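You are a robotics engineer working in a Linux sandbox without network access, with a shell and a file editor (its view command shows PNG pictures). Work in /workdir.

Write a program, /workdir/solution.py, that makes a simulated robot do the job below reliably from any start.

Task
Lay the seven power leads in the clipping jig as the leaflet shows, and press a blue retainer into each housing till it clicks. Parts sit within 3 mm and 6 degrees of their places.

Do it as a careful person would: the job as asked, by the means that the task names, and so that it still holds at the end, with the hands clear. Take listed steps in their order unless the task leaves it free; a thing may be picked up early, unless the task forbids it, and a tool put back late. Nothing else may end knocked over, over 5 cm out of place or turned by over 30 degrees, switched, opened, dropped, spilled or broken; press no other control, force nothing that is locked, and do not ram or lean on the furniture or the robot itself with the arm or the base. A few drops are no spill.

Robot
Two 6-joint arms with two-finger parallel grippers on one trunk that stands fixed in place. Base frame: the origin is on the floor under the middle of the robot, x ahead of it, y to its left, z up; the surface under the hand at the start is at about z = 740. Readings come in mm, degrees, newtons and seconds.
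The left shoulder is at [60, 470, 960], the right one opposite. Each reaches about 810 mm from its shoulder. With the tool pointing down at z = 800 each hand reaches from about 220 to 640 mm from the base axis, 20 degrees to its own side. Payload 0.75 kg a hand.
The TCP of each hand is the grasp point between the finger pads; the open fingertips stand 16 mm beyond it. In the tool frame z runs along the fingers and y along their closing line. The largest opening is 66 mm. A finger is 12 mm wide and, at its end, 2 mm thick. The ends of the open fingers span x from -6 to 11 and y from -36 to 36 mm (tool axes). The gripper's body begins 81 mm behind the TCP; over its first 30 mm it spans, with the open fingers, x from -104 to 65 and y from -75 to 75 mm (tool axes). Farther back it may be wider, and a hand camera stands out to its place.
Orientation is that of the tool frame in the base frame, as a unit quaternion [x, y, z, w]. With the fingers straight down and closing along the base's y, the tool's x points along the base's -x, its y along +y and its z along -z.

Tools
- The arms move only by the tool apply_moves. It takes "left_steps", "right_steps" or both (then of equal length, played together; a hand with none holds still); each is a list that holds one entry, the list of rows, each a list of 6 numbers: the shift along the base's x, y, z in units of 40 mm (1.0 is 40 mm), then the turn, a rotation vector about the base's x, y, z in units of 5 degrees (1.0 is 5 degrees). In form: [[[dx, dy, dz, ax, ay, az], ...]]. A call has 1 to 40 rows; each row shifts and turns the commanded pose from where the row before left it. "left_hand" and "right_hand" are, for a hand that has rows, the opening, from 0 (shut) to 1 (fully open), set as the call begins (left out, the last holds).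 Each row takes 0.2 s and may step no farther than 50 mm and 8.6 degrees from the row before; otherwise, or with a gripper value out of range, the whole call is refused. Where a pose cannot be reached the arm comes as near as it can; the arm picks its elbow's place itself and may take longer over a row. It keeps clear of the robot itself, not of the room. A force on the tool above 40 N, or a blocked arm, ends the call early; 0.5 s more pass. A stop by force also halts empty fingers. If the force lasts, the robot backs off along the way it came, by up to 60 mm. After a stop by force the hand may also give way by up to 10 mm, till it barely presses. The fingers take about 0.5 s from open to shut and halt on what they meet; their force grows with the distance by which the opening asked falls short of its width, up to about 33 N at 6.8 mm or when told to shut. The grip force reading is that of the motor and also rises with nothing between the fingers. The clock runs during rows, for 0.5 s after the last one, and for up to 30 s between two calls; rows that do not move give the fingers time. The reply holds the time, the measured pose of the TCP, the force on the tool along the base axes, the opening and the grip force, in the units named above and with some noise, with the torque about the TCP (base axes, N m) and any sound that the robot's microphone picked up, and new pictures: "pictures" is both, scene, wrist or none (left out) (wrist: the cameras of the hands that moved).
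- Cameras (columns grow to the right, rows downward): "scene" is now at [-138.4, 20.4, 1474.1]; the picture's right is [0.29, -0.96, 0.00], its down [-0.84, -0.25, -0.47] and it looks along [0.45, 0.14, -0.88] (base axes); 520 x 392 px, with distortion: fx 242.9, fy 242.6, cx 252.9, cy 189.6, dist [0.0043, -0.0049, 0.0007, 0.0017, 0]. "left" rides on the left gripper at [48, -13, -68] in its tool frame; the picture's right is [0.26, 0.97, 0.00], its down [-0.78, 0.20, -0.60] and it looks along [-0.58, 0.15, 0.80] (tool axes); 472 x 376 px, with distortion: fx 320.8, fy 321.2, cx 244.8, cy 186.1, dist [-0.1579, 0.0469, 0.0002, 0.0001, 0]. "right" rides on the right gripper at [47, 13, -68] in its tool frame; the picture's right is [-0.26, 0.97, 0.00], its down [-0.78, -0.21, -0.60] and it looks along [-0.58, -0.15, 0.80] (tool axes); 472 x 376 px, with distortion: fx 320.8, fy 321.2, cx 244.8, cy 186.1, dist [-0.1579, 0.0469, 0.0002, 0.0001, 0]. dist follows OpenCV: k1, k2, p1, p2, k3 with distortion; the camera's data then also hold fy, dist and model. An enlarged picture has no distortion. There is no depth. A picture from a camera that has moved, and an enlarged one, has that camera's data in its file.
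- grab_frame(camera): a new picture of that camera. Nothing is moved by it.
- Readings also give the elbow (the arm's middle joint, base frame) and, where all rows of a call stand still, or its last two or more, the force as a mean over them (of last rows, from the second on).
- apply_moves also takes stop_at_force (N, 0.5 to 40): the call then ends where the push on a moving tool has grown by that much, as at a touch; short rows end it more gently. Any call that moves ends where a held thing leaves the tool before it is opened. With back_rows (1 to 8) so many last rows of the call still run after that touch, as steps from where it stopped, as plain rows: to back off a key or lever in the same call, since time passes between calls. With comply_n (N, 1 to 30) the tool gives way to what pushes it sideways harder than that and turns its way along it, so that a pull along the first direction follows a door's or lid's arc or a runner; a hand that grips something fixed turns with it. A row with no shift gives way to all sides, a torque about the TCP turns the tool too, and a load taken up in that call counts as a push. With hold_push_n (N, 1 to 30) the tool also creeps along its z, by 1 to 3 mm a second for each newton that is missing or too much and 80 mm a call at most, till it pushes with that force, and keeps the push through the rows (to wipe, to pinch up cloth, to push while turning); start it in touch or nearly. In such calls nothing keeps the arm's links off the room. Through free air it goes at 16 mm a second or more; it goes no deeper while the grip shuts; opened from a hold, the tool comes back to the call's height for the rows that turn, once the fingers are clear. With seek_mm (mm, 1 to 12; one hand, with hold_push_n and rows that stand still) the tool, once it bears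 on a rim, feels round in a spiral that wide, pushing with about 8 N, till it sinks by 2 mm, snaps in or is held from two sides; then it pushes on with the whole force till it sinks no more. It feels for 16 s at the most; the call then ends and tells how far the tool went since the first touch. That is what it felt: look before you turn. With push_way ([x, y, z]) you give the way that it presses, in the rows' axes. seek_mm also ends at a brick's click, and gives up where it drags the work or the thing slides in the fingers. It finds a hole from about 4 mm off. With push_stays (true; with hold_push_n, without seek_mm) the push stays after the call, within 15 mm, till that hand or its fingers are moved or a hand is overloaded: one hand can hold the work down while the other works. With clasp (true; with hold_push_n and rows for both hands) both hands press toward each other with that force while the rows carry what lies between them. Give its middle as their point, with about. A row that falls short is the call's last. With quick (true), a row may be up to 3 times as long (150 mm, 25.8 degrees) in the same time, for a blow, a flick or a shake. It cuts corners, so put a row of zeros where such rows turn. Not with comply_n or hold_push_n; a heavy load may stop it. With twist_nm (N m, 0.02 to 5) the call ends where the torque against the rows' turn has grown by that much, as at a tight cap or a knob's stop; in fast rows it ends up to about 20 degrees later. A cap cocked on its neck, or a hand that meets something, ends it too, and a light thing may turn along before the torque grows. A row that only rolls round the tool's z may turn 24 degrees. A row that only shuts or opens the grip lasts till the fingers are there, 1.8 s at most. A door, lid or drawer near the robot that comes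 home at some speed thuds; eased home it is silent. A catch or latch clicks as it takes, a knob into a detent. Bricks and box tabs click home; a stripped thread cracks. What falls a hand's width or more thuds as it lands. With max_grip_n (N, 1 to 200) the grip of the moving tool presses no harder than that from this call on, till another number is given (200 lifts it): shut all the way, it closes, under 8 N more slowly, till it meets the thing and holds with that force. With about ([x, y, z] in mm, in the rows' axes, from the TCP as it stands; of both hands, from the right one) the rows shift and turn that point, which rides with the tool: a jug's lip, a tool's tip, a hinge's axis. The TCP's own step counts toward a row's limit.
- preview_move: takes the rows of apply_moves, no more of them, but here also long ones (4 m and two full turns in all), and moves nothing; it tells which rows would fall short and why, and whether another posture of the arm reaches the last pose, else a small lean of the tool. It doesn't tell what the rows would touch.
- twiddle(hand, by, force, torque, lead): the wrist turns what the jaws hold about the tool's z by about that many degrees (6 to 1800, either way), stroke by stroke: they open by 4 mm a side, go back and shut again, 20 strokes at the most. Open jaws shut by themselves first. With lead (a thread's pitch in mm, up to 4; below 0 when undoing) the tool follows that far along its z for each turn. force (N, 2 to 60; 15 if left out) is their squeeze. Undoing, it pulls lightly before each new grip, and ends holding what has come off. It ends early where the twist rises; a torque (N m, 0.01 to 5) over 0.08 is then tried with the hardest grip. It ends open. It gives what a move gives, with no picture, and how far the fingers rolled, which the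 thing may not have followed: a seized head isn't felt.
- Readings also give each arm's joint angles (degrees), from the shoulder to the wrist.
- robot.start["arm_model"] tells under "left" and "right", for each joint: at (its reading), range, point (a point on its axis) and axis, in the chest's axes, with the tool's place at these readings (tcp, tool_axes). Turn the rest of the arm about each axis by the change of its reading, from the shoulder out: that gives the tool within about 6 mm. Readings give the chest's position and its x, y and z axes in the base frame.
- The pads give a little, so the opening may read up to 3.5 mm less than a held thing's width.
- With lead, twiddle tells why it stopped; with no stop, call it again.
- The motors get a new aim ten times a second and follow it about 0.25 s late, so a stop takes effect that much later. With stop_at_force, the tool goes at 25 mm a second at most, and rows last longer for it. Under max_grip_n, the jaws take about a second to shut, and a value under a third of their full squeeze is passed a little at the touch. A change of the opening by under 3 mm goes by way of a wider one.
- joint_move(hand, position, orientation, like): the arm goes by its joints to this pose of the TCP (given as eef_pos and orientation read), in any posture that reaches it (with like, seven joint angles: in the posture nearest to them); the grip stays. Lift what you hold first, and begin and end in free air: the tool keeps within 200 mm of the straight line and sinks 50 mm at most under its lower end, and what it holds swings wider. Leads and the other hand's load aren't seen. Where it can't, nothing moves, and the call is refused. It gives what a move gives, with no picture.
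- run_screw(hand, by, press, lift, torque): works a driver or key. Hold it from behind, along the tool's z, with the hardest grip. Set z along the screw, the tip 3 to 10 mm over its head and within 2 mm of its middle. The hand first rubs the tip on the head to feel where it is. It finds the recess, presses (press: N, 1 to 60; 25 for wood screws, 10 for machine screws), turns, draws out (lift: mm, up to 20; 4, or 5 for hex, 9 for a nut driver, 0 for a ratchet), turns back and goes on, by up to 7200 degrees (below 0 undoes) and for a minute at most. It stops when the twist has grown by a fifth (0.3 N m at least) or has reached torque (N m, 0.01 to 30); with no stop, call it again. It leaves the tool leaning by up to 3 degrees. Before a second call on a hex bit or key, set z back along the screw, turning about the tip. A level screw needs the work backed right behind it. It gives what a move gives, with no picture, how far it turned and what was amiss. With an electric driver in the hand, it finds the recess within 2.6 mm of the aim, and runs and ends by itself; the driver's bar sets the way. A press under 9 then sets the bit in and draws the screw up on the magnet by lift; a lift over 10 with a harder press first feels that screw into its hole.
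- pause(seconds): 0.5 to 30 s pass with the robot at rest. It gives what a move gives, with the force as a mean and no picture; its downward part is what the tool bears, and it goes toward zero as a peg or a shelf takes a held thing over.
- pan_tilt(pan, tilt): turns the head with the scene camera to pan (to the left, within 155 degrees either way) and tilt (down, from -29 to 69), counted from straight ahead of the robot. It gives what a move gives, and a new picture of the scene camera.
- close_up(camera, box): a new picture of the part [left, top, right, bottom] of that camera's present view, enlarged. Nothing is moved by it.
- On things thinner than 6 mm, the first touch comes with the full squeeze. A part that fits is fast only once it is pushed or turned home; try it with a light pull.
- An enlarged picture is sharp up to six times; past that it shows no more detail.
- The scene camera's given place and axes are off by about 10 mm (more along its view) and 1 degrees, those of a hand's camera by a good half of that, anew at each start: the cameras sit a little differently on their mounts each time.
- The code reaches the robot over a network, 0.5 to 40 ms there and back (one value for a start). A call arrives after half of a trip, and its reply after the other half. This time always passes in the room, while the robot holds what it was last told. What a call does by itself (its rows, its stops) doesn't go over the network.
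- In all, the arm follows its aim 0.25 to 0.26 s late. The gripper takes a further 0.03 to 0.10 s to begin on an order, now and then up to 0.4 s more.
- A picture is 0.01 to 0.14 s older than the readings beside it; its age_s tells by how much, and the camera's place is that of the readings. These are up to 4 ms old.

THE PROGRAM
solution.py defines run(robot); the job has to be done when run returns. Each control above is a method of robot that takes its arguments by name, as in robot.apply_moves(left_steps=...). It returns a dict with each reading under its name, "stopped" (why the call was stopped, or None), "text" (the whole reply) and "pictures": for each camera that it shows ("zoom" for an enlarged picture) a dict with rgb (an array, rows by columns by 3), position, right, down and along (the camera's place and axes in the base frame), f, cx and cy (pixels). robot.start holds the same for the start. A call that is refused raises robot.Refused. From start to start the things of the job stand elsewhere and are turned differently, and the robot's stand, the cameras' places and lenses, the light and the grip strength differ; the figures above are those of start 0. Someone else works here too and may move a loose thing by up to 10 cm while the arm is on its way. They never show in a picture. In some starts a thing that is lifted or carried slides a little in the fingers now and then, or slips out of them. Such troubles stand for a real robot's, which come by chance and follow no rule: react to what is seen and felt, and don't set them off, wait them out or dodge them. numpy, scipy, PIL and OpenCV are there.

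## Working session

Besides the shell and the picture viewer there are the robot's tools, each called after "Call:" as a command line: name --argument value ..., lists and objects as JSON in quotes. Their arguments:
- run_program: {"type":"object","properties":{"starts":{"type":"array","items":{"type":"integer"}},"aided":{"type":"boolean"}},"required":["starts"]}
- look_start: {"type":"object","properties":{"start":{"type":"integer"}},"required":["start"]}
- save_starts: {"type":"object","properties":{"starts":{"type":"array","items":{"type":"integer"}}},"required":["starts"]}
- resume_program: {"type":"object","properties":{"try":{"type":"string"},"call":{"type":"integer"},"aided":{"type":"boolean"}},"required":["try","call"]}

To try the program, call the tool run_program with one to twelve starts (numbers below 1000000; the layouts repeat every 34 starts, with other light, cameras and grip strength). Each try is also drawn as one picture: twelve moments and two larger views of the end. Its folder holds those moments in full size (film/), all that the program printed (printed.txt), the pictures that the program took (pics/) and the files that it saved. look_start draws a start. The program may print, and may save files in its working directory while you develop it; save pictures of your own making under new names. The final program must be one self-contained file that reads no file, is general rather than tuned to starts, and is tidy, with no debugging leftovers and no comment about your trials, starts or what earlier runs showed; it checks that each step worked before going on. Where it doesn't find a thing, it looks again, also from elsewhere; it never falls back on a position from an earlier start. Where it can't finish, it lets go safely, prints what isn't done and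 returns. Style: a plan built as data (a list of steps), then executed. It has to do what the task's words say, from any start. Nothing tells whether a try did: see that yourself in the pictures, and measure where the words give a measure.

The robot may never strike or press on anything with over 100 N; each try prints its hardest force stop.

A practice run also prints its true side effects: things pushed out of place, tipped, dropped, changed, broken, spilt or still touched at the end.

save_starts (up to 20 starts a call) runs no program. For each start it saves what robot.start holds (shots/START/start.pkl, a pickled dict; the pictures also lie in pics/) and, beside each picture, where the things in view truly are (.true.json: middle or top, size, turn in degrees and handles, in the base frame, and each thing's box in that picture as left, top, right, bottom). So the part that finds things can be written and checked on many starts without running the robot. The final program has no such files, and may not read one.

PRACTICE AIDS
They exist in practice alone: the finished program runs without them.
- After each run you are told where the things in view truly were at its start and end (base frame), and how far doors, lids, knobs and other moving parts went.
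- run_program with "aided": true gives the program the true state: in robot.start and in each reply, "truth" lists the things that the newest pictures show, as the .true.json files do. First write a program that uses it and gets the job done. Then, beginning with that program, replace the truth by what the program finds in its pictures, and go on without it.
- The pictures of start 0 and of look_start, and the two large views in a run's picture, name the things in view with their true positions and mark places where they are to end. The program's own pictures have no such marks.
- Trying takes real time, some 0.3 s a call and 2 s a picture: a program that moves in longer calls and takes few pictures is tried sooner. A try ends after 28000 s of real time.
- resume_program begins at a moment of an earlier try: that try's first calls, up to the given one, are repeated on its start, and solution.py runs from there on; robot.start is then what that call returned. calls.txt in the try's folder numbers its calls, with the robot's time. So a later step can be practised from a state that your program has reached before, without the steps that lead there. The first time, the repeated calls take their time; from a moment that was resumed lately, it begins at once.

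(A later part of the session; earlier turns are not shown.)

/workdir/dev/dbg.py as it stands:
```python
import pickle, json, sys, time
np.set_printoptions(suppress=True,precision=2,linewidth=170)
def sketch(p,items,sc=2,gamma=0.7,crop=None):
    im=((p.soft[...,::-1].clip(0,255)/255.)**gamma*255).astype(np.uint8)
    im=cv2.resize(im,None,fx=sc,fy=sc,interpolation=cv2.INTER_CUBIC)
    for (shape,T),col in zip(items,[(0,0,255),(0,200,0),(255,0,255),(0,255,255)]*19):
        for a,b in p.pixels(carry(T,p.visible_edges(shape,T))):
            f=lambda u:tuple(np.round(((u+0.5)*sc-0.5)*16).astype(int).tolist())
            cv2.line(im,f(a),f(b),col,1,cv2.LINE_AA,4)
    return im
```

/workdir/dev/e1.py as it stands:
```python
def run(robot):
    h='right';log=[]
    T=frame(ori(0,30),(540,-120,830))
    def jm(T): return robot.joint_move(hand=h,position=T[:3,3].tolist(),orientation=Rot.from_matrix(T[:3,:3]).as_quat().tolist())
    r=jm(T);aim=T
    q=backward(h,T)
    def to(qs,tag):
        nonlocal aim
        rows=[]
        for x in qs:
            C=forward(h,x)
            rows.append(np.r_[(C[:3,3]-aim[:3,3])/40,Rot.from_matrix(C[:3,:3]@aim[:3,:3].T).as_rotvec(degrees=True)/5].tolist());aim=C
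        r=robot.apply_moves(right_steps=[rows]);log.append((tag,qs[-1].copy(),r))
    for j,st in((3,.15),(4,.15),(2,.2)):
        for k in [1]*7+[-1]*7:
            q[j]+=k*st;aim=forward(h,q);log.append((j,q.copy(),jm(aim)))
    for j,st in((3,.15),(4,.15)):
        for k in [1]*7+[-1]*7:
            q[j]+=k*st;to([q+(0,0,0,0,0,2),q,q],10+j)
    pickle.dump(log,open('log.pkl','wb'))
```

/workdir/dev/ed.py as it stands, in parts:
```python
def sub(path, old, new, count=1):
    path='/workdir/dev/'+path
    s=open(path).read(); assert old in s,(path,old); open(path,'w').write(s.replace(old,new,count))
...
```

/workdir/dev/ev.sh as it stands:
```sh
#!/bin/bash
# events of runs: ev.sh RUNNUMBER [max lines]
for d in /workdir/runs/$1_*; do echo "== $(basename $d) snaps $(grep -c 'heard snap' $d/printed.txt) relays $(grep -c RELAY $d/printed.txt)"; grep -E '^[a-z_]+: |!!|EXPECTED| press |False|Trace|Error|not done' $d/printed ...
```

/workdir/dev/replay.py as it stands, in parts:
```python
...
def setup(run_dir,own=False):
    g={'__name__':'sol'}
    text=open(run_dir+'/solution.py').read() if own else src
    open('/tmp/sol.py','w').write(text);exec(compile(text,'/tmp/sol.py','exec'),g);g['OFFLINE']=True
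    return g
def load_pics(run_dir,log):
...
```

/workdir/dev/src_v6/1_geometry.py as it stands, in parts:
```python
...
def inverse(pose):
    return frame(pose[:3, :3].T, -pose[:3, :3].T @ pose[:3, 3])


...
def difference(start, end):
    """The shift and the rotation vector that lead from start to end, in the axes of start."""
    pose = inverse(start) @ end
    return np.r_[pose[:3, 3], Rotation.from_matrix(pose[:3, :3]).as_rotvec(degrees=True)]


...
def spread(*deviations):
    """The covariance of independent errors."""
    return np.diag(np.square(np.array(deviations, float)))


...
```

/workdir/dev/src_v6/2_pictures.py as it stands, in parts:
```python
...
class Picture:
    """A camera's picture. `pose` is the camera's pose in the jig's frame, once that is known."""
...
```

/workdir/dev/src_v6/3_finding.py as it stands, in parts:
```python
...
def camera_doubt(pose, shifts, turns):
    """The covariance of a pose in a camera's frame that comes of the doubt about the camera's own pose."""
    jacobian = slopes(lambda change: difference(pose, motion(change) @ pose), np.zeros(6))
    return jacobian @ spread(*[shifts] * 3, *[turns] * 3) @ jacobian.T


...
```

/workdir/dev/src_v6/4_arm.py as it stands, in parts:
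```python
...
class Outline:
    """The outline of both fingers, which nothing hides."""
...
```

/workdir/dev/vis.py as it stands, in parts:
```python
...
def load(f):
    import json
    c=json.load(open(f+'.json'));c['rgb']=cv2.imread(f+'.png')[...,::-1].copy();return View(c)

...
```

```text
 628.6   mv r tip [ -60.7 -133.3   79.9] err [ 0.7 -0.2 -0.1] b [0. 0. 0.] F [ 1.  0. -4.] w 52.9
 630.7 left errors [-6.03  2.43 -0.13 -0.03  0.01  0.14  0.07 -0.05  0.04 -1.14 -1.21 -0.47  0.05 -0.05 -0.18  0.32  2.92  0.22 -0.72 -0.52 -0.1  -0.05]
 630.7 right errors [-13.66   2.69   0.22   0.     0.01  -0.29   0.33  -0.02   0.23  -2.12  -1.94  -2.21   0.03   0.02   0.05   0.35   0.8    1.11   0.48  -0.03   0.07  -0.12]
===========================================================================================================================================================================================================================================================================================================================================================================================================================================================================================================================================================================================================================================================================================================================================================================================================================================================================================================================================================================================================================================================================================================================================================================================================================================================================================================================================================================================================================================================================================================================================================================================================================================================================================================================================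=================================================================================================================================================================================================================================================================================================================
 630.7 END [3, 3, 3, 3, 3, 3, 3] calls 574

start 79: the program ran to its end; ended at 633 s after 584 calls; force stops 0; side effects: none; picture: runs/028_start79/film.png
truly, at the start (base frame, mm): power lead middle [556.0, 361.0, 750.0], turned -98.0 degrees; power lead middle [428.0, 441.0, 750.0], turned -119.0 degrees; power lead middle [620.0, 426.0, 750.0], turned -77.0 degrees; power lead middle [505.0, 15.0, 750.0], turned -94.0 degrees; power lead middle [463.0, -69.0, 750.0], turned -77.0 degrees; power lead middle [582.0, -64.0, 750.0], turned -119.0 degrees; power lead middle [478.0, -116.0, 750.0], turned -86.0 degrees; power lead retainer middle [292.0, 353.0, 754.0], turned -74.0 degrees; power lead retainer middle [300.0, 314.0, 754.0], turned -78.0 degrees; power lead retainer middle [309.0, 275.0, 754.0], turned -74.0 degrees; power lead retainer middle [318.0, 236.0, 754.0], turned -77.0 degrees; power lead retainer middle [327.0, 197.0, 754.0], turned -74.0 degrees; power lead retainer middle [335.0, 158.0, 754.0], turned -75.0 degrees; power lead retainer middle [344.0, 120.0, 754.0], turned -83.0 degrees; retainer rest middle [317.0, 236.0, 745.0], turned -77.0 degrees; pink lead small plug middle [401.0, 564.0, 746.0], turned -90.0 degrees
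truly, at the end (base frame, mm): power lead middle [526.0, 275.0, 758.0], turned -88.0 degrees; power lead middle [527.0, 235.0, 758.0], turned -90.0 degrees; power lead middle [527.0, 315.0, 758.0], turned -90.0 degrees; power lead middle [527.0, 195.0, 758.0], turned -90.0 degrees; power lead middle [527.0, 115.0, 758.0], turned -90.0 degrees; power lead middle [526.0, 155.0, 759.0], turned -90.0 degrees; power lead middle [527.0, 75.0, 758.0], turned -90.0 degrees; power lead retainer middle [522.0, 235.0, 758.0], turned -90.0 degrees; power lead retainer middle [522.0, 195.0, 759.0], turned -90.0 degrees; power lead retainer middle [521.0, 155.0, 759.0], turned -90.0 degrees; power lead retainer middle [522.0, 115.0, 759.0], turned -90.0 degrees; power lead retainer middle [522.0, 75.0, 759.0], turned -90.0 degrees; pink test lead middle [348.0, 582.0, 743.0]; pink lead small plug middle [401.0, 564.0, 746.0], turned -90.0 degrees; pink lead large plug middle [450.0, 594.0, 747.0], turned -90.0 degrees; orange lead small plug middle [401.0, 643.0, 746.0], turned -90.0 degrees
 629.4 clip 2 call 582
 629.4 clip 3 call 582
 631.7   mv l tip [ -71.3 -107.1   80.2] err [1.  0.9 0.2] b [ 0.1  0.2 -0.1] F [ 2. -1. -4.] w 52.9
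 633.4 left errors [-13.17 -11.12   0.76   0.03  -0.01   0.6    0.08   0.26   0.09   1.19   0.88  -3.46   0.    -0.02  -0.15  -0.09   3.85   0.52  -1.37   0.15   0.35  -0.29]
 633.4 right errors [-6.52 -5.05  0.36  0.01  0.03  0.04  0.34 -0.2   0.79 -0.79  2.52  1.58 -0.09  0.01 -0.44  0.06 -0.46 -1.78  0.88 -0.45  0.26  0.12]
============================================================================================================================================================================================================================================================================================================================================================================================================================================================================================================================================================================================================================================================================================================================================================================================================================================================================================================================================================================================================================================================================================================================================================================================================================================================================================================================================================================================================================================================================================================================================================================================================================================================================================================================================================================================================================================================================================================================================================================================================================================================
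 633.4 END [3, 3, 3, 3, 3, 3, 3] calls 584

start 80: the program ran to its end; ended at 572 s after 531 calls; force stops 0; side effects: none; picture: runs/028_start80/film.png
truly, at the start (base frame, mm): power lead middle [516.0, 185.0, 750.0], turned -101.0 degrees; power lead middle [510.0, 239.0, 750.0], turned -102.0 degrees; power lead middle [585.0, 296.0, 750.0], turned -117.0 degrees; power lead middle [619.0, -201.0, 750.0], turned -104.0 degrees; power lead middle [521.0, -218.0, 750.0], turned -78.0 degrees; power lead middle [479.0, -286.0, 750.0], turned -95.0 degrees; power lead middle [407.0, -331.0, 750.0], turned -89.0 degrees; power lead retainer middle [290.0, 223.0, 754.0], turned -80.0 degrees; power lead retainer middle [294.0, 184.0, 754.0], turned -85.0 degrees; power lead retainer middle [298.0, 144.0, 754.0], turned -81.0 degrees; power lead retainer middle [302.0, 104.0, 754.0], turned -84.0 degrees; power lead retainer middle [307.0, 64.0, 754.0], turned -81.0 degrees; power lead retainer middle [311.0, 24.0, 754.0], turned -82.0 degrees; power lead retainer middle [315.0, -14.0, 754.0], turned -90.0 degrees; retainer rest middle [302.0, 104.0, 745.0], turned -84.0 degrees; pink lead small plug middle [401.0, 364.0, 746.0], turned -90.0 degrees
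truly, at the end (base frame, mm): power lead middle [527.0, 35.0, 758.0], turned -90.0 degrees; power lead middle [527.0, 75.0, 758.0], turned -90.0 degrees; power lead middle [527.0, 115.0, 758.0], turned -90.0 degrees; power lead middle [527.0, -45.0, 758.0], turned -91.0 degrees; power lead middle [527.0, -85.0, 758.0], turned -90.0 degrees; power lead middle [526.0, -125.0, 758.0], turned -90.0 degrees; power lead middle [527.0, -5.0, 758.0], turned -90.0 degrees; power lead retainer middle [522.0, 115.0, 758.0], turned -90.0 degrees; power lead retainer middle [522.0, 75.0, 758.0], turned -90.0 degrees; power lead retainer middle [522.0, 35.0, 759.0], turned -90.0 degrees; orange test lead middle [348.0, 461.0, 743.0]; green test lead middle [348.0, 540.0, 743.0]; orange lead small plug middle [401.0, 443.0, 746.0], turned -90.0 degrees; green lead small plug middle [401.0, 522.0, 746.0], turned -90.0 degrees; pink test lead middle [348.0, 382.0, 743.0]; orange lead large plug middle [450.0, 473.0, 747.0], turned -90.0 degrees
call 529
 568.1 clip -3 call 529
 570.5   mv l tip [-64.2 132.5  81.7] err [0.4 0.1 1.7] b [0. 0. 0.] F [ 1. -1. -5.] w 52.8
 572.1 left errors [-10.99  -2.54  -0.4    0.01  -0.04   0.11  -0.52   0.42  -0.7   -0.48  -0.37  -0.99   0.05  -0.04   0.04   0.14   3.69  -0.07  -0.59  -0.11  -0.37  -0.07]
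 572.1 right errors [-20.72  -4.63   0.06  -0.01  -0.01  -0.24   0.27   0.24  -0.34  -1.74  -1.3   -1.33   0.03  -0.18   0.02   0.51   3.35  -0.14   0.65   0.17  -0.25  -0.06]
============================================================================================================================================================================================================================================================================================================================================================================================================================================================================================================================================================================================================================================================================================================================================================================================================================================================================================================================================================================================================================================================================================================================================================================================================================================================================================================================================================================================================================================================================================================================================================================================================================================================================================================================================================================================================================================================================================================================================================================================================================================================
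 572.1 END [3, 3, 3, 3, 3, 3, 3] calls 531
```

```bash
cd /workdir/dev; ./ev.sh 028 12; grep -v '^=' ../runs/028_start70/printed.txt | cut -c1-170 | head -70
```

```text
== 028_start68 snaps 7 relays 3
== 028_start69 snaps 7 relays 1
== 028_start70 snaps 0 relays 0
calibrate: the left hand's camera does not show its fingers
calibrate: the left hand's camera does not show its fingers
calibrate: the left hand's camera does not show its fingers
calibrate: the left hand's camera does not show its fingers
not done: nest 1 from the right lacks its lead and retainer
not done: nest 2 from the right lacks its lead and retainer
not done: nest 3 from the right lacks its lead and retainer
not done: nest 4 from the right lacks its lead and retainer
not done: nest 5 from the right lacks its lead and retainer
not done: nest 6 from the right lacks its lead and retainer
not done: nest 7 from the right lacks its lead and retainer
== 028_start71 snaps 7 relays 1
== 028_start72 snaps 7 relays 2
== 028_start73 snaps 7 relays 2
 339.5 examined -3 0 EXPECTED 1
lay: the lead does not sit in nest -3
== 028_start74 snaps 7 relays 1
  88.5   !! left hand out of reach, approached as far as the arm can row 1 (row 1: the arm can't take that pose from this posture; short by 4.0 mm and
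lay: the left hand was stopped: left hand out of reach, approached as far as the arm can
 103.6   !! left hand out of reach, approached as far as the arm can row 1 (row 1: the arm can't take that pose from this posture; short by 4.0 mm and
lay: the left hand was stopped: left hand out of reach, approached as far as the arm can
== 028_start75 snaps 7 relays 0
 539.9 examined 2 1 EXPECTED 3
clip: no loose retainer is to be seen
clip: the retainer is not where it was seen
clip: no loose retainer is to be seen
clip: the retainer is not seen in the fingers
not done: nest 6 from the right lacks its retainer
== 028_start77 snaps 7 relays 3
== 028_start78 snaps 7 relays 1
 352.0 press -3 call 295
== 028_start79 snaps 7 relays 3
== 028_start80 snaps 7 relays 0
   0.0 survey call 0
   4.8    fit#1 call 10 jig sup 0.83/1095 d [-1.78 -1.16 -5.32  0.17 -0.5  -0.48] chi 2.2
   4.8    fit#2 call 10 jig sup 0.85/1093 d [ 1.2   0.35 -1.11  0.4  -0.43  0.33] chi 0.8
   4.8    sight lead 0.97(48,-235,-6) 0.96(62,-298,-8) 0.96(26,325,-30) 0.96(16,176,-30) 0.95(-129,-249,28) 0.95(-49,249,0) 0.94(-117,-173,-2) 0.67(-87,395,173)
   4.8    sight retainer 0.88(-231,184,15) 0.87(-226,144,10) 0.87(-219,105,11) 0.87(-194,-53,2) 0.87(-200,-14,9) 0.87(-207,25,9) 0.86(-213,66,9)
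   4.8 calibrate right call 10
   9.9    fit#3 call 12 fingers sup 1.00/39 d [10.97  3.57 -2.32 -0.07  0.14 -0.09] chi 2.0
  13.2    fit#4 call 15 jig sup 0.81/799 d [  5.8  -15.38 -14.21   0.64   3.47  -1.17] chi 2.1
  13.2    fit#5 call 15 jig sup 0.69/940 d [  5.47 -55.21 -15.06   0.27   3.44  -1.7 ] chi 3.5
  13.2    fit#6 call 15 jig sup 0.82/799 d [  5.82 -15.38 -14.22   0.64   3.46  -1.17] chi 2.1
  16.9    fit#7 call 18 jig sup 0.77/377 d [ 0.64  2.28 -0.34 -0.01  0.3  -0.11] chi 1.1
  19.4    fit#8 call 21 jig sup 0.82/311 d [-0.05  0.45  2.3  -0.1  -0.2   0.13] chi 1.0
  21.5    fit#9 call 24 jig sup 0.82/414 d [ 0.21 -0.08  0.18 -0.03  0.02 -0.02] chi 0.4
  21.5 calibrate left call 24
  23.2   mv r tip [-139.8  -95.1   82.4] err [1.4 1.9 2.4] b [0. 0. 0.] F [ 5.  8. -4.] w 66.0
  26.4    fit#10 call 28 fingers sup 0.78/40 d [ 4.15 -4.93 -2.14 -0.36 -0.03  0.49] chi 2.1
calibrate: the left hand's camera does not show its fingers
  26.4 recover call 28
  26.4 calibrate left call 28
  28.7    fit#11 call 31 fingers sup 0.80/40 d [ 4.16 -4.88 -2.39 -0.44 -0.07  0.62] chi 2.5
calibrate: the left hand's camera does not show its fingers
  28.7 recover call 31
  28.7 calibrate left call 31
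  32.0    fit#12 call 35 fingers sup 0.75/40 d [ 4.   -5.13 -3.15 -0.18 -0.    0.14] chi 1.4
calibrate: the left hand's camera does not show its fingers
  32.0 recover call 35
  32.0 calibrate left call 35
  34.3    fit#13 call 38 fingers sup 0.80/40 d [ 4.36 -5.04 -1.16 -0.2  -0.05  0.24] chi 1.5
calibrate: the left hand's camera does not show its fingers
  34.3 recover call 38
not done: nest 1 from the right lacks its lead and retainer
not done: nest 2 from the right lacks its lead and retainer
not done: nest 3 from the right lacks its lead and retainer
not done: nest 4 from the right lacks its lead and retainer
not done: nest 5 from the right lacks its lead and retainer
not done: nest 6 from the right lacks its lead and retainer
not done: nest 7 from the right lacks its lead and retainer
  34.3 left errors [0. 0. 0. 0. 0. 0. 0. 0. 0. 0. 0. 0. 0. 0. 0. 0. 0. 0. 0. 0. 0. 0.]
  34.3 right errors [-18.76   7.15  -0.03  -0.01  -0.02  -0.6    0.4    0.09   0.08  -2.94  -1.27  -0.93   0.05  -0.01   0.25   0.11   2.62   0.68   0.35   0.19  -0.48  -
  34.3 END [0, 0, 0, 0, 0, 0, 0] calls 38
```

```bash
cd /workdir/dev; ls ../runs/028_start70 ../runs/028_start70/*/ | head -60; cat mont.py; cat replay.py; grep -h 'fingers sup' ../runs/02[0-8]*/printed.txt | awk '{print $7}' | sort | uniq -c
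```

```text
../runs/028_start70:
calls.txt
film
film.png
fit001.jpg
fit002.jpg
fit003.jpg
fit004.jpg
fit005.jpg
fit006.jpg
fit007.jpg
fit008.jpg
fit009.jpg
fit010.jpg
fit011.jpg
fit012.jpg
fit013.jpg
fits.pkl
log.pkl
pics
printed.txt
solution.py

../runs/028_start70/film/:
00_0s.png
01_5s.png
02_5s.png
03_5s.png
04_10s.png
05_16s.png
06_16s.png
07_22s.png
08_28s.png
09_33s.png
10_33s.png
11_34s.png

../runs/028_start70/pics/:
000_left.json
000_left.png
000_right.json
000_right.png
000_scene.json
000_scene.png
003_scene.json
003_scene.png
004_scene.json
004_scene.png
005_zoom.json
005_zoom.png
006_zoom.json
006_zoom.png
007_zoom.json
007_zoom.png
008_zoom.json
008_zoom.png
009_zoom.json
009_zoom.png
010_zoom.json
010_zoom.png
import sys,cv2,numpy as np
out=sys.argv[1];nc=int(sys.argv[2]);sc=float(sys.argv[3]);fs=sys.argv[4:]
ims=[]
for f in fs:
    im=cv2.imread(f)
    if sc!=1: im=cv2.resize(im,None,fx=sc,fy=sc,interpolation=cv2.INTER_AREA if sc<1 else cv2.INTER_CUBIC)
    cv2.putText(im,f.split('/')[-1][:-4],(3,14),0,0.5,(0,255,255),1);ims.append(im)
H=max(i.shape[0] for i in ims);W=max(i.shape[1] for i in ims)
nr=-(-len(ims)//nc);M=np.zeros((nr*H,nc*W,3),np.uint8)
for k,i in enumerate(ims): M[k//nc*H:k//nc*H+i.shape[0],k%nc*W:k%nc*W+i.shape[1]]=i
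cv2.imwrite(out,M)
"""python3 dev/replay.py RUN [upto-call] : reruns the current sources against a run's recorded replies"""
import glob,sys,os
src=''.join(open(f).read() for f in sorted(glob.glob('/workdir/dev/src/*.py'))+['/workdir/dev/dbg.py','/workdir/dev/hooks.py'])
def setup(run_dir,own=False):
    g={'__name__':'sol'}
    text=open(run_dir+'/solution.py').read() if own else src
    open('/tmp/sol.py','w').write(text);exec(compile(text,'/tmp/sol.py','exec'),g);g['OFFLINE']=True
    return g
def load_pics(run_dir,log):
    import cv2
    files=[f for f in sorted(glob.glob(run_dir+'/pics/*.png'),key=lambda f:int(os.path.basename(f).split('_')[0])) if not os.path.basename(f).startswith('000_')]
    slots=[(c,d) for n,k,r in log if not isinstance(r,str) for c,d in r.get('pictures',{}).items()]
    assert len(files)==len(slots),(len(files),len(slots))
    for f,(c,d) in zip(files,slots):
        assert f.endswith(c+'.png')
        d['file']=f
        if 'rgb' not in d: d['rgb']=cv2.imread(f)[...,::-1]
class Done(BaseException): pass
def play(run_dir,upto=10**9,own=False,quiet=False,patch=None):
    g=setup(run_dir,own)
    if patch: patch(g)
    start,log=g['pickle'].load(open(run_dir+'/log.pkl','rb'))
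    load_pics(run_dir,log)
    class Fake:
        Refused=type('Refused',(Exception,),{})
        def __init__(s): s.start=start;s.i=0
        def __getattr__(s,n):
            def call(**k):
                if s.i>=min(upto,len(log)) or log[s.i][0]!=n: raise Done
                s.i+=1
                if isinstance(log[s.i-1][2],str): raise s.Refused(log[s.i-1][2])
                return log[s.i-1][2]
            return call
    if quiet: g['say']=lambda *a:None
    try: g['run'](Fake())
    except Done: pass
    return g,g['JOB'][0],log
if __name__=='__main__': play(sys.argv[1],int(sys.argv[2]) if len(sys.argv)>2 else 10**9)
      1 0.75/40
      1 0.78/38
      1 0.78/40
      2 0.80/40
      1 0.87/38
      1 0.89/35
      1 0.89/37
      4 0.89/38
      1 0.90/39
      1 0.90/40
      1 0.92/39
      2 0.93/40
      3 0.95/40
      1 0.97/35
      2 0.97/38
      5 0.97/39
     15 0.97/40
      4 1.00/37
      1 1.00/38
     11 1.00/39
     56 1.00/40
```

```bash
cd /workdir/dev; python3 mont.py /tmp/m.png 2 0.8 ../runs/028_start70/fit010.jpg ../runs/028_start70/fit011.jpg ../runs/028_start70/fit012.jpg ../runs/028_start70/fit003.jpg
```

```text
(no output)
```

View /tmp/m.png

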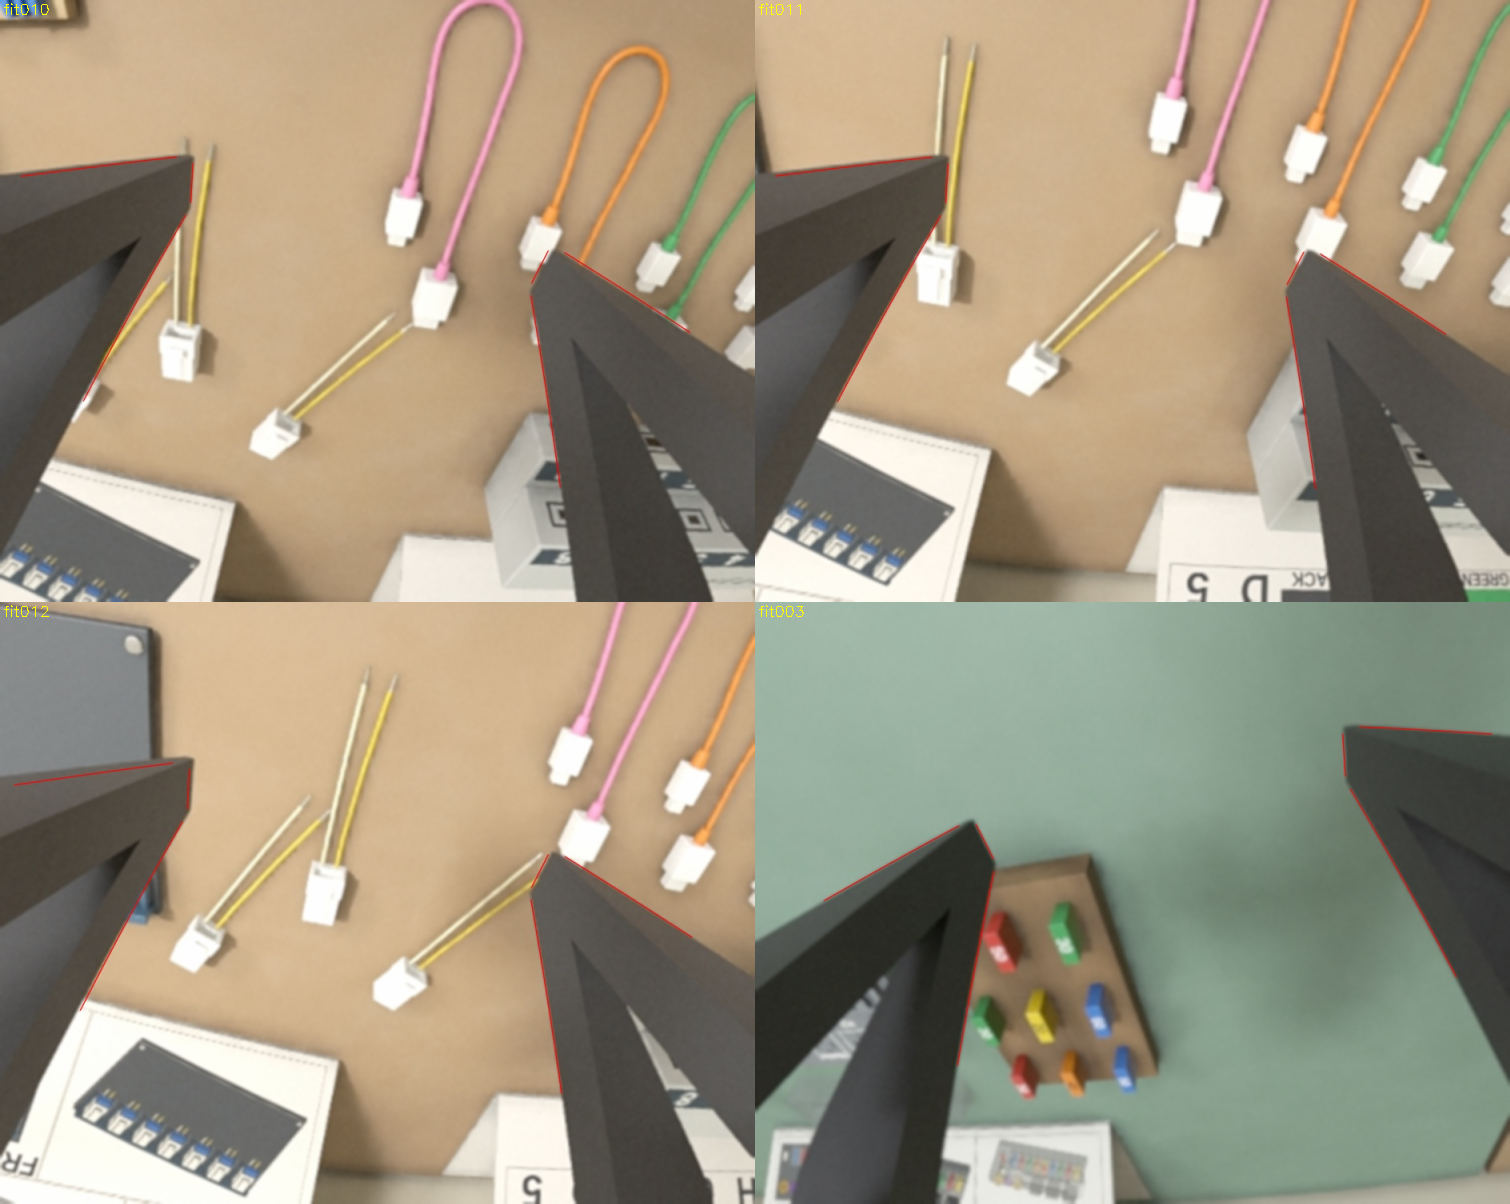

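```bash
cd /workdir/dev; cat > t_fing.py <<'EOF'
import sys,glob,pickle,numpy as np,cv2
from replay import *
g=setup('');globals().update({k:v for k,v in g.items() if k[0]!='_'});F=g['_fit']
np.set_printoptions(suppress=True,precision=2,linewidth=170)
for d in sys.argv[1:]:
    try: start,log=pickle.load(open(d+'/log.pkl','rb'));fits=pickle.load(open(d+'/fits.pkl','rb'))
    except Exception as e: continue
    load_pics(d,log)
    for f in fits:
        if f[2]!='fingers': continue
        n,k,r=log[f[1]-1];side=k['camera'];p=Picture(r['pictures'][side])
        op=[x[2][side+'_gripper_width'] for x in log[:f[1]] if not isinstance(x[2],str) and side+'_gripper_width' in x[2]][-1]
        prior=f[5];out=[]
        for sh,tu in((6,.35),(6,1),(10,3)):
            o=F(p,Outline(op),prior,camera_doubt(prior,sh,tu),blurs=(15,9,5,2))
            out.append('%.2f %s'%(o.support,difference(inverse(prior),inverse(o.pose)).round(1)))
        print(d[-11:],side[0],op,*out,sep=' | ')
EOF
PYTHONPATH=. python3 t_fing.py ../runs/028_*
```

```text
Traceback (most recent call last):
  File "/workdir/dev/t_fing.py", line 1, in <module>
    import sys,glob,pickle,numpy as np,cv2
ModuleNotFoundError: No module named 'cv2'
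```

```bash
cd /workdir/dev; echo $PYTHONPATH; python3 t_fing.py ../runs/028_*
```

```text
028_start68 | r | 66.0 | 1.00 [ 1.5  0.9 17.  -0.1  0.1 -0.2] | 1.00 [ 1.4  0.6 17.1 -0.3  0.1 -0.2] | 1.00 [ 1.5  0.5 17.2 -0.4  0.1 -0.3]
028_start68 | l | 66.0 | 1.00 [-3.7  1.   5.8 -0.1 -0.  -0.1] | 1.00 [-3.6  0.7  5.9 -0.3 -0.1 -0.2] | 1.00 [-3.7  0.6  5.9 -0.3 -0.1 -0.2]
028_start69 | r | 66.0 | 0.97 [-1.7  1.9 11.1 -0.1  0.   0.3] | 1.00 [-1.7  1.5 11.2 -0.4  0.   0.4] | 1.00 [-1.7  1.4 11.2 -0.5  0.1  0.4]
028_start69 | l | 66.0 | 1.00 [ 1.8  6.8  2.3 -0.1  0.1 -0.1] | 1.00 [ 1.3  6.3  2.3 -0.5  0.4 -0.2] | 0.97 [ 1.1  6.2  2.4 -0.5  0.5 -0.1]
028_start70 | r | 66.0 | 1.00 [-0.5  7.7  8.7 -0.2 -0.1  0.1] | 1.00 [-0.1  7.1  8.7 -0.6 -0.3  0.1] | 1.00 [ 0.1  6.9  8.8 -0.7 -0.4  0.1]
028_start70 | l | 66.0 | 0.78 [ 3.7  3.1  4.9  0.1  0.  -0.6] | 0.95 [ 2.7  3.3  5.1  0.3  0.6 -1.1] | 0.95 [ 2.5  3.3  5.1  0.4  0.7 -1. ]
028_start70 | l | 66.0 | 0.80 [ 3.6  3.   5.1  0.2  0.  -0.7] | 1.00 [ 2.8  3.3  5.2  0.4  0.5 -1.1] | 1.00 [ 2.6  3.4  5.2  0.4  0.6 -1.1]
028_start70 | l | 66.0 | 0.75 [ 4.   2.3  5.6  0.  -0.1 -0.2] | 1.00 [ 2.7  3.3  5.2  0.3  0.5 -1.1] | 1.00 [ 2.5  3.3  5.2  0.4  0.6 -1.1]
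028_start70 | l | 66.0 | 0.80 [ 3.8  3.8  4.2  0.1 -0.  -0.3] | 0.97 [ 2.6  3.2  5.1  0.3  0.6 -1.1] | 0.97 [ 2.5  3.3  5.2  0.4  0.7 -1.1]
028_start71 | r | 65.9 | 0.90 [ 3.1  2.5  2.5 -0.1  0.  -0.5] | 1.00 [ 3.1  1.6  2.8 -0.7 -0.1 -0.7] | 1.00 [ 3.4  1.3  2.9 -0.9 -0.2 -0.7]
028_start71 | l | 65.9 | 0.97 [ 2.2  1.1  3.9  0.   0.1 -0.3] | 0.97 [ 1.8  1.1  3.9  0.1  0.3 -0.3] | 0.97 [ 1.7  1.1  4.   0.   0.4 -0.3]
028_start72 | r | 66.0 | 1.00 [ 3.3  3.3 -5.2  0.1 -0.2  0.2] | 1.00 [ 4.2  3.4 -5.1  0.2 -0.6  0.2] | 1.00 [ 4.6  3.5 -5.   0.2 -0.9  0.2]
028_start72 | l | 66.0 | 1.00 [-0.8  7.5 -1.9 -0.   0.1 -0.2] | 1.00 [-1.   7.4 -1.8 -0.1  0.3 -0.2] | 1.00 [-1.1  7.4 -1.8 -0.1  0.3 -0.2]
028_start73 | r | 66.0 | 1.00 [-1.   2.   6.2  0.  -0.1  0.1] | 1.00 [-0.7  1.9  6.3  0.  -0.3  0.1] | 1.00 [-0.5  1.9  6.3  0.1 -0.4  0.1]
028_start73 | l | 66.0 | 1.00 [-2.2 -5.4 11.2 -0.1  0.1  0.1] | 1.00 [-2.5 -5.6 11.2 -0.2  0.3  0.1] | 1.00 [-2.7 -5.7 11.3 -0.3  0.4  0.1]
028_start74 | r | 65.9 | 0.97 [2.5 2.3 0.6 0.1 0.1 0.5] | 1.00 [2.1 2.3 0.6 0.1 0.3 0.6] | 1.00 [1.9 2.4 0.6 0.1 0.4 0.6]
028_start74 | l | 65.9 | 0.97 [ 3.7 -0.3 -1.2 -0.   0.1 -0.1] | 0.97 [ 3.2 -0.5 -1.2 -0.2  0.4 -0.1] | 0.97 [ 3.  -0.7 -1.2 -0.3  0.5 -0.1]
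028_start75 | r | 65.9 | 1.00 [ 7.1  1.9  8.7  0.1 -0.1  0.5] | 1.00 [ 7.2  1.8  8.8  0.  -0.2  0.5] | 1.00 [ 7.4  1.8  8.9  0.  -0.3  0.5]
028_start75 | l | 65.9 | 1.00 [-5.8  2.1 -4.7 -0.1 -0.1  0.2] | 1.00 [-5.5  2.  -4.7 -0.1 -0.2  0.2] | 1.00 [-5.4  2.  -4.7 -0.1 -0.3  0.2]
028_start77 | r | 66.0 | 0.93 [ 8.   0.8  3.8 -0.1  0.  -0. ] | 0.93 [ 8.1  0.3  3.9 -0.5 -0.   0.1] | 0.90 [ 8.3  0.1  3.9 -0.6 -0.1  0. ]
028_start77 | l | 66.0 | 0.89 [ 3.1  4.7 21.8 -0.1  0.1 -0.1] | 1.00 [ 2.9  4.5 21.8 -0.3  0.2 -0.1] | 0.97 [ 2.7  4.2 22.  -0.5  0.4 -0. ]
028_start78 | r | 65.9 | 1.00 [ 0.4 -2.1 -2.9  0.1 -0.   0.6] | 1.00 [ 0.6 -2.2 -2.8  0.1 -0.1  0.6] | 1.00 [ 0.7 -2.2 -2.8  0.  -0.2  0.6]
028_start78 | l | 65.9 | 1.00 [ 1.9  2.1  0.3 -0.   0.2 -0.1] | 1.00 [ 1.1  1.9  0.4 -0.2  0.6 -0.1] | 1.00 [ 0.8  1.8  0.4 -0.2  0.7 -0.1]
028_start79 | r | 65.9 | 1.00 [ 0.2  5.1 -6.2  0.1  0.   0.1] | 1.00 [ 0.   5.3 -6.2  0.1  0.2  0.1] | 1.00 [-0.1  5.5 -6.3  0.2  0.2  0.1]
028_start79 | l | 65.9 | 1.00 [-1.1  5.7 -7.4  0.1  0.  -0.1] | 1.00 [-1.2  6.4 -7.4  0.5  0.1 -0.1] | 1.00 [-1.2  6.7 -7.4  0.7  0.1 -0.1]
028_start80 | r | 66.0 | 1.00 [ 3.6  3.4  9.6 -0.1 -0.   0.1] | 1.00 [ 3.6  3.2  9.7 -0.2 -0.   0.1] | 1.00 [ 3.7  3.2  9.7 -0.2 -0.1  0.2]
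028_start80 | l | 66.0 | 0.97 [ 1.   0.4 -8.9 -0.1  0.1 -0. ] | 0.97 [ 0.4  0.  -8.9 -0.3  0.4 -0. ] | 0.97 [ 0.1 -0.2 -8.8 -0.4  0.5 -0. ]
```

```bash
cd /workdir/dev; cat ed.py; cat > /tmp/e.py <<'EOF'
from ed import *
sub(f,'''    return jacobian @ spread(*[shifts] * 3, *[turns] * 3) @ jacobian.T''','''    return jacobian @ spread(*np.broadcast_to(shifts, 3), *np.broadcast_to(turns, 3)) @ jacobian.T''')
EOF
cp /tmp/e.py e1.py; python3 e1.py; sed -i 's/for sh,tu in((6,.35),(6,1),(10,3)):/for sh,tu in((6,.35),((6,6,12),(.4,.4,1)),((6,6,12),(.6,.6,1.5))):/' t_fing.py; python3 t_fing.py ../runs/02[1-8]_* > /tmp/o.txt; wc -l /tmp/o.txt; for c in 4 5 6; do cut -d'|' -f$c /tmp/o.txt | awk '{print $1}' | sort | uniq -c | tr '\n' ';'; echo; done; grep -v '| 1.00 .*| 1.00 .*| 1.00' /tmp/o.txt | head -50
```

```text
def sub(path, old, new, count=1):
    path='/workdir/dev/'+path
    s=open(path).read(); assert old in s,(path,old); open(path,'w').write(s.replace(old,new,count))
g,p,f,a,w,j=('src/1_geometry.py','src/2_pictures.py','src/3_finding.py','src/4_arm.py','src/5_ways.py','src/6_job.py')
107 /tmp/o.txt
      1 0.75;      2 0.78;      2 0.80;      1 0.87;      5 0.89;      2 0.90;      1 0.92;      2 0.93;      3 0.95;     23 0.97;     65 1.00;
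      3 0.89;      2 0.93;      1 0.94;      3 0.95;     20 0.97;     78 1.00;
      2 0.93;      4 0.95;     19 0.97;     82 1.00;
/021_start1 | r | 66.1 | 0.97 [ 2.8  4.4  6.7  0.   0.1 -0.1] | 0.97 [ 2.7  4.6  6.6  0.1  0.2 -0.2] | 1.00 [ 2.4  4.7  6.5  0.1  0.3 -0.2]
/021_start2 | l | 65.9 | 0.97 [-4.1  2.2 13.5 -0.2 -0.   0.1] | 1.00 [-4.   2.2 13.4 -0.2 -0.1  0.3] | 1.00 [-3.9  2.  13.3 -0.5 -0.2  0.3]
/021_start3 | r | 65.9 | 0.97 [ 0.9  5.3 10.2 -0.1  0.   0.1] | 0.97 [ 0.9  5.2 10.2 -0.2  0.   0.1] | 0.97 [ 0.8  5.1 10.2 -0.3  0.1  0.1]
/021_start3 | l | 65.9 | 0.97 [ 1.2  7.2 -5.2 -0.   0.  -0.2] | 0.97 [ 1.2  7.2 -5.2 -0.   0.  -0.2] | 0.97 [ 1.1  7.1 -5.2 -0.1  0.1 -0.2]
/021_start4 | l | 65.9 | 0.89 [ 4.9  4.2 13.1 -0.1  0.1  0.1] | 0.89 [ 4.8  4.2 13.2 -0.1  0.2  0.1] | 0.95 [ 4.5  4.  13.2 -0.2  0.4  0.2]
/021_start8 | r | 66.0 | 0.97 [ 2.9 -1.3  2.   0.1 -0.   0.5] | 1.00 [ 3.2 -1.2  2.   0.1 -0.1  0.8] | 1.00 [ 3.4 -1.1  2.   0.2 -0.3  0.8]
022_start14 | l | 66.0 | 0.97 [-2.2  3.9  6.3 -0.1  0.   0.3] | 0.97 [-2.3  3.9  6.3 -0.1  0.1  0.3] | 0.97 [-2.4  3.7  6.4 -0.2  0.2  0.3]
022_start15 | l | 65.9 | 0.97 [ 9.1 -2.   3.7 -0.   0.1 -0.4] | 1.00 [ 8.9 -2.1  3.8 -0.1  0.1 -0.5] | 1.00 [ 8.7 -2.4  3.7 -0.3  0.2 -0.6]
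022_start16 | l | 66.0 | 0.97 [-3.5  8.   0.2  0.  -0.  -0.5] | 0.97 [-3.4  7.9  0.3 -0.  -0.1 -0.6] | 0.97 [-3.3  7.9  0.3 -0.  -0.1 -0.6]
022_start18 | l | 66.0 | 0.93 [-3.3 -0.3  1.1 -0.1 -0.1  0.2] | 0.93 [-3.3 -0.3  1.  -0.1 -0.1  0.3] | 0.93 [-3.1 -0.4  1.  -0.2 -0.1  0.3]
022_start19 | r | 65.9 | 0.97 [ 7.7  5.7 13.3 -0.1 -0.  -0.2] | 0.97 [ 7.7  5.6 13.4 -0.1 -0.1 -0.2] | 0.97 [ 7.8  5.5 13.4 -0.1 -0.1 -0.2]
022_start19 | l | 65.9 | 0.97 [-4.  -1.4  1.9 -0.   0.1 -0.1] | 0.97 [-4.  -1.4  2.  -0.1  0.1 -0.2] | 0.97 [-4.1 -1.5  2.  -0.1  0.1 -0.2]
/022_start4 | l | 65.9 | 0.89 [ 4.9  4.2 13.1 -0.1  0.1  0.1] | 0.89 [ 4.8  4.2 13.2 -0.1  0.2  0.1] | 0.95 [ 4.5  4.  13.2 -0.2  0.4  0.2]
023_start42 | l | 65.9 | 0.89 [ 2.5  7.7 15.3 -0.2  0.  -0.3] | 1.00 [ 2.4  7.6 15.3 -0.2  0.1 -0.5] | 1.00 [ 2.3  7.4 15.3 -0.4  0.1 -0.5]
024_start34 | l | 66.0 | 0.95 [ 1.4  4.7  0.4 -0.1 -0.1  0.2] | 0.95 [ 1.4  4.8  0.4 -0.1 -0.   0.3] | 0.95 [ 1.5  4.7  0.4 -0.1 -0.1  0.3]
024_start36 | l | 66.0 | 0.97 [-8.7  1.9  3.8 -0.1 -0.1  0.5] | 0.97 [-8.7  1.9  3.8 -0.1 -0.   0.6] | 0.97 [-8.8  1.7  3.8 -0.2  0.   0.6]
024_start38 | l | 65.9 | 0.97 [-4.6 -1.2  0.3 -0.1 -0.1  0.1] | 1.00 [-4.6 -1.2  0.3 -0.1 -0.1  0.1] | 1.00 [-4.4 -1.3  0.3 -0.2 -0.2  0.1]
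025_start42 | l | 65.9 | 0.89 [ 2.5  7.7 15.3 -0.2  0.  -0.3] | 1.00 [ 2.4  7.6 15.3 -0.2  0.1 -0.5] | 1.00 [ 2.3  7.4 15.3 -0.4  0.1 -0.5]
025_start76 | l | 66.0 | 0.90 [ 1.3 -1.3 13.2 -0.1  0.1  0.1] | 0.97 [ 1.3 -1.4 13.4 -0.1  0.1  0.2] | 1.00 [ 1.  -1.6 13.3 -0.3  0.2  0.2]
026_start35 | r | 65.9 | 0.97 [-2.2  9.8 -6.8  0.1 -0.1  0.5] | 0.97 [-2.3  9.7 -6.8  0.  -0.   0.6] | 0.97 [-2.3  9.8 -6.8  0.  -0.   0.6]
026_start35 | l | 65.9 | 0.95 [-3.6 -0.2  5.8 -0.   0.  -0.2] | 0.97 [-3.6 -0.2  5.8 -0.1 -0.  -0.2] | 0.97 [-3.6 -0.3  5.8 -0.1 -0.  -0.2]
026_start37 | r | 66.0 | 0.97 [ 4.1 -3.1 -4.2 -0.1 -0.1 -0.4] | 0.97 [ 4.1 -3.  -4.2 -0.  -0.1 -0.6] | 0.97 [ 4.3 -3.1 -4.1 -0.  -0.2 -0.6]
026_start37 | l | 66.0 | 0.97 [ 0.5  5.7 -0.8  0.1  0.1 -0.1] | 0.97 [ 0.4  5.8 -0.8  0.1  0.1 -0.2] | 0.97 [ 0.2  6.  -0.8  0.2  0.3 -0.1]
026_start39 | l | 65.9 | 0.97 [-2.5  1.3 23.5  0.   0.1 -0.2] | 0.94 [-2.5  1.2 23.6 -0.1  0.1 -0.3] | 0.97 [-2.5  1.1 23.6 -0.1  0.1 -0.3]
027_start47 | r | 66.0 | 0.97 [-0.3  0.9  8.1 -0.1  0.1  0. ] | 0.97 [-0.3  0.8  8.2 -0.1  0.1  0. ] | 0.97 [-0.4  0.7  8.1 -0.3  0.1  0.1]
027_start47 | l | 66.0 | 0.92 [ 6.   2.2  7.7  0.1  0.1 -0.4] | 1.00 [ 5.8  2.2  7.6  0.   0.2 -0.6] | 1.00 [ 5.4  2.2  7.6  0.1  0.4 -0.6]
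027_start48 | r | 66.1 | 0.95 [ 0.2  1.4  1.2 -0.1  0.   0.1] | 0.97 [ 0.2  1.3  1.2 -0.2  0.   0.1] | 1.00 [ 0.3  0.9  1.2 -0.5 -0.   0.2]
027_start48 | l | 66.1 | 0.78 [-7.7 -2.9  8.5  0.1 -0.  -0.3] | 1.00 [-8.1 -3.5  9.2  0.   0.1 -0.8] | 1.00 [-8.1 -3.5  9.3  0.   0.1 -0.8]
027_start48 | l | 66.1 | 0.87 [-7.5 -2.7  8.2  0.1 -0.1 -0.1] | 1.00 [-8.1 -3.4  9.3  0.   0.1 -0.8] | 1.00 [-8.1 -3.4  9.3  0.   0.1 -0.8]
027_start49 | l | 66.0 | 0.97 [ 1.3  0.1  5.1 -0.   0.1 -0. ] | 0.97 [ 1.3  0.1  5.2 -0.   0.1 -0. ] | 0.97 [ 1.1  0.1  5.2 -0.   0.2 -0. ]
028_start69 | r | 66.0 | 0.97 [-1.7  1.9 11.1 -0.1  0.   0.3] | 1.00 [-1.6  1.8 11.2 -0.2  0.   0.4] | 1.00 [-1.7  1.7 11.2 -0.3  0.   0.4]
028_start70 | l | 66.0 | 0.78 [ 3.7  3.1  4.9  0.1  0.  -0.6] | 0.95 [ 3.3  3.   5.1  0.1  0.2 -1.1] | 0.95 [ 3.   3.1  5.1  0.2  0.3 -1.1]
028_start70 | l | 66.0 | 0.80 [ 3.6  3.   5.1  0.2  0.  -0.7] | 1.00 [ 3.3  3.   5.2  0.1  0.2 -1.1] | 1.00 [ 3.   3.1  5.2  0.2  0.3 -1.1]
028_start70 | l | 66.0 | 0.75 [ 4.   2.3  5.6  0.  -0.1 -0.2] | 1.00 [ 3.2  2.9  5.2  0.1  0.2 -1.1] | 1.00 [ 3.   3.1  5.2  0.2  0.3 -1.1]
028_start70 | l | 66.0 | 0.80 [ 3.8  3.8  4.2  0.1 -0.  -0.3] | 0.95 [ 3.3  3.   5.1  0.1  0.2 -1.1] | 0.97 [ 3.   3.1  5.1  0.2  0.4 -1.1]
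028_start71 | r | 65.9 | 0.90 [ 3.1  2.5  2.5 -0.1  0.  -0.5] | 1.00 [ 3.   2.2  2.8 -0.2  0.  -0.7] | 1.00 [ 3.1  1.9  2.8 -0.4 -0.  -0.7]
028_start71 | l | 65.9 | 0.97 [ 2.2  1.1  3.9  0.   0.1 -0.3] | 0.97 [ 2.2  1.1  3.9  0.   0.1 -0.3] | 0.97 [ 2.   1.1  3.9  0.   0.2 -0.3]
028_start73 | l | 66.0 | 1.00 [-2.2 -5.4 11.2 -0.1  0.1  0.1] | 0.97 [-2.2 -5.4 11.2 -0.1  0.1  0.1] | 1.00 [-2.3 -5.5 11.3 -0.1  0.2  0.1]
028_start74 | r | 65.9 | 0.97 [2.5 2.3 0.6 0.1 0.1 0.5] | 1.00 [2.4 2.2 0.6 0.  0.1 0.6] | 1.00 [2.3 2.3 0.6 0.  0.2 0.6]
028_start74 | l | 65.9 | 0.97 [ 3.7 -0.3 -1.2 -0.   0.1 -0.1] | 0.97 [ 3.7 -0.4 -1.2 -0.   0.1 -0.1] | 0.97 [ 3.5 -0.4 -1.2 -0.1  0.2 -0.1]
028_start77 | r | 66.0 | 0.93 [ 8.   0.8  3.8 -0.1  0.  -0. ] | 0.93 [ 8.   0.8  3.7 -0.2  0.  -0.1] | 0.93 [ 8.1  0.5  3.8 -0.3 -0.  -0. ]
028_start77 | l | 66.0 | 0.89 [ 3.1  4.7 21.8 -0.1  0.1 -0.1] | 0.89 [ 3.1  4.7 21.9 -0.1  0.  -0.1] | 0.97 [ 3.1  4.6 21.9 -0.2  0.1 -0.1]
028_start80 | l | 66.0 | 0.97 [ 1.   0.4 -8.9 -0.1  0.1 -0. ] | 0.97 [ 1.   0.4 -9.  -0.1  0.1 -0. ] | 0.97 [ 0.8  0.3 -9.  -0.2  0.2 -0. ]
```

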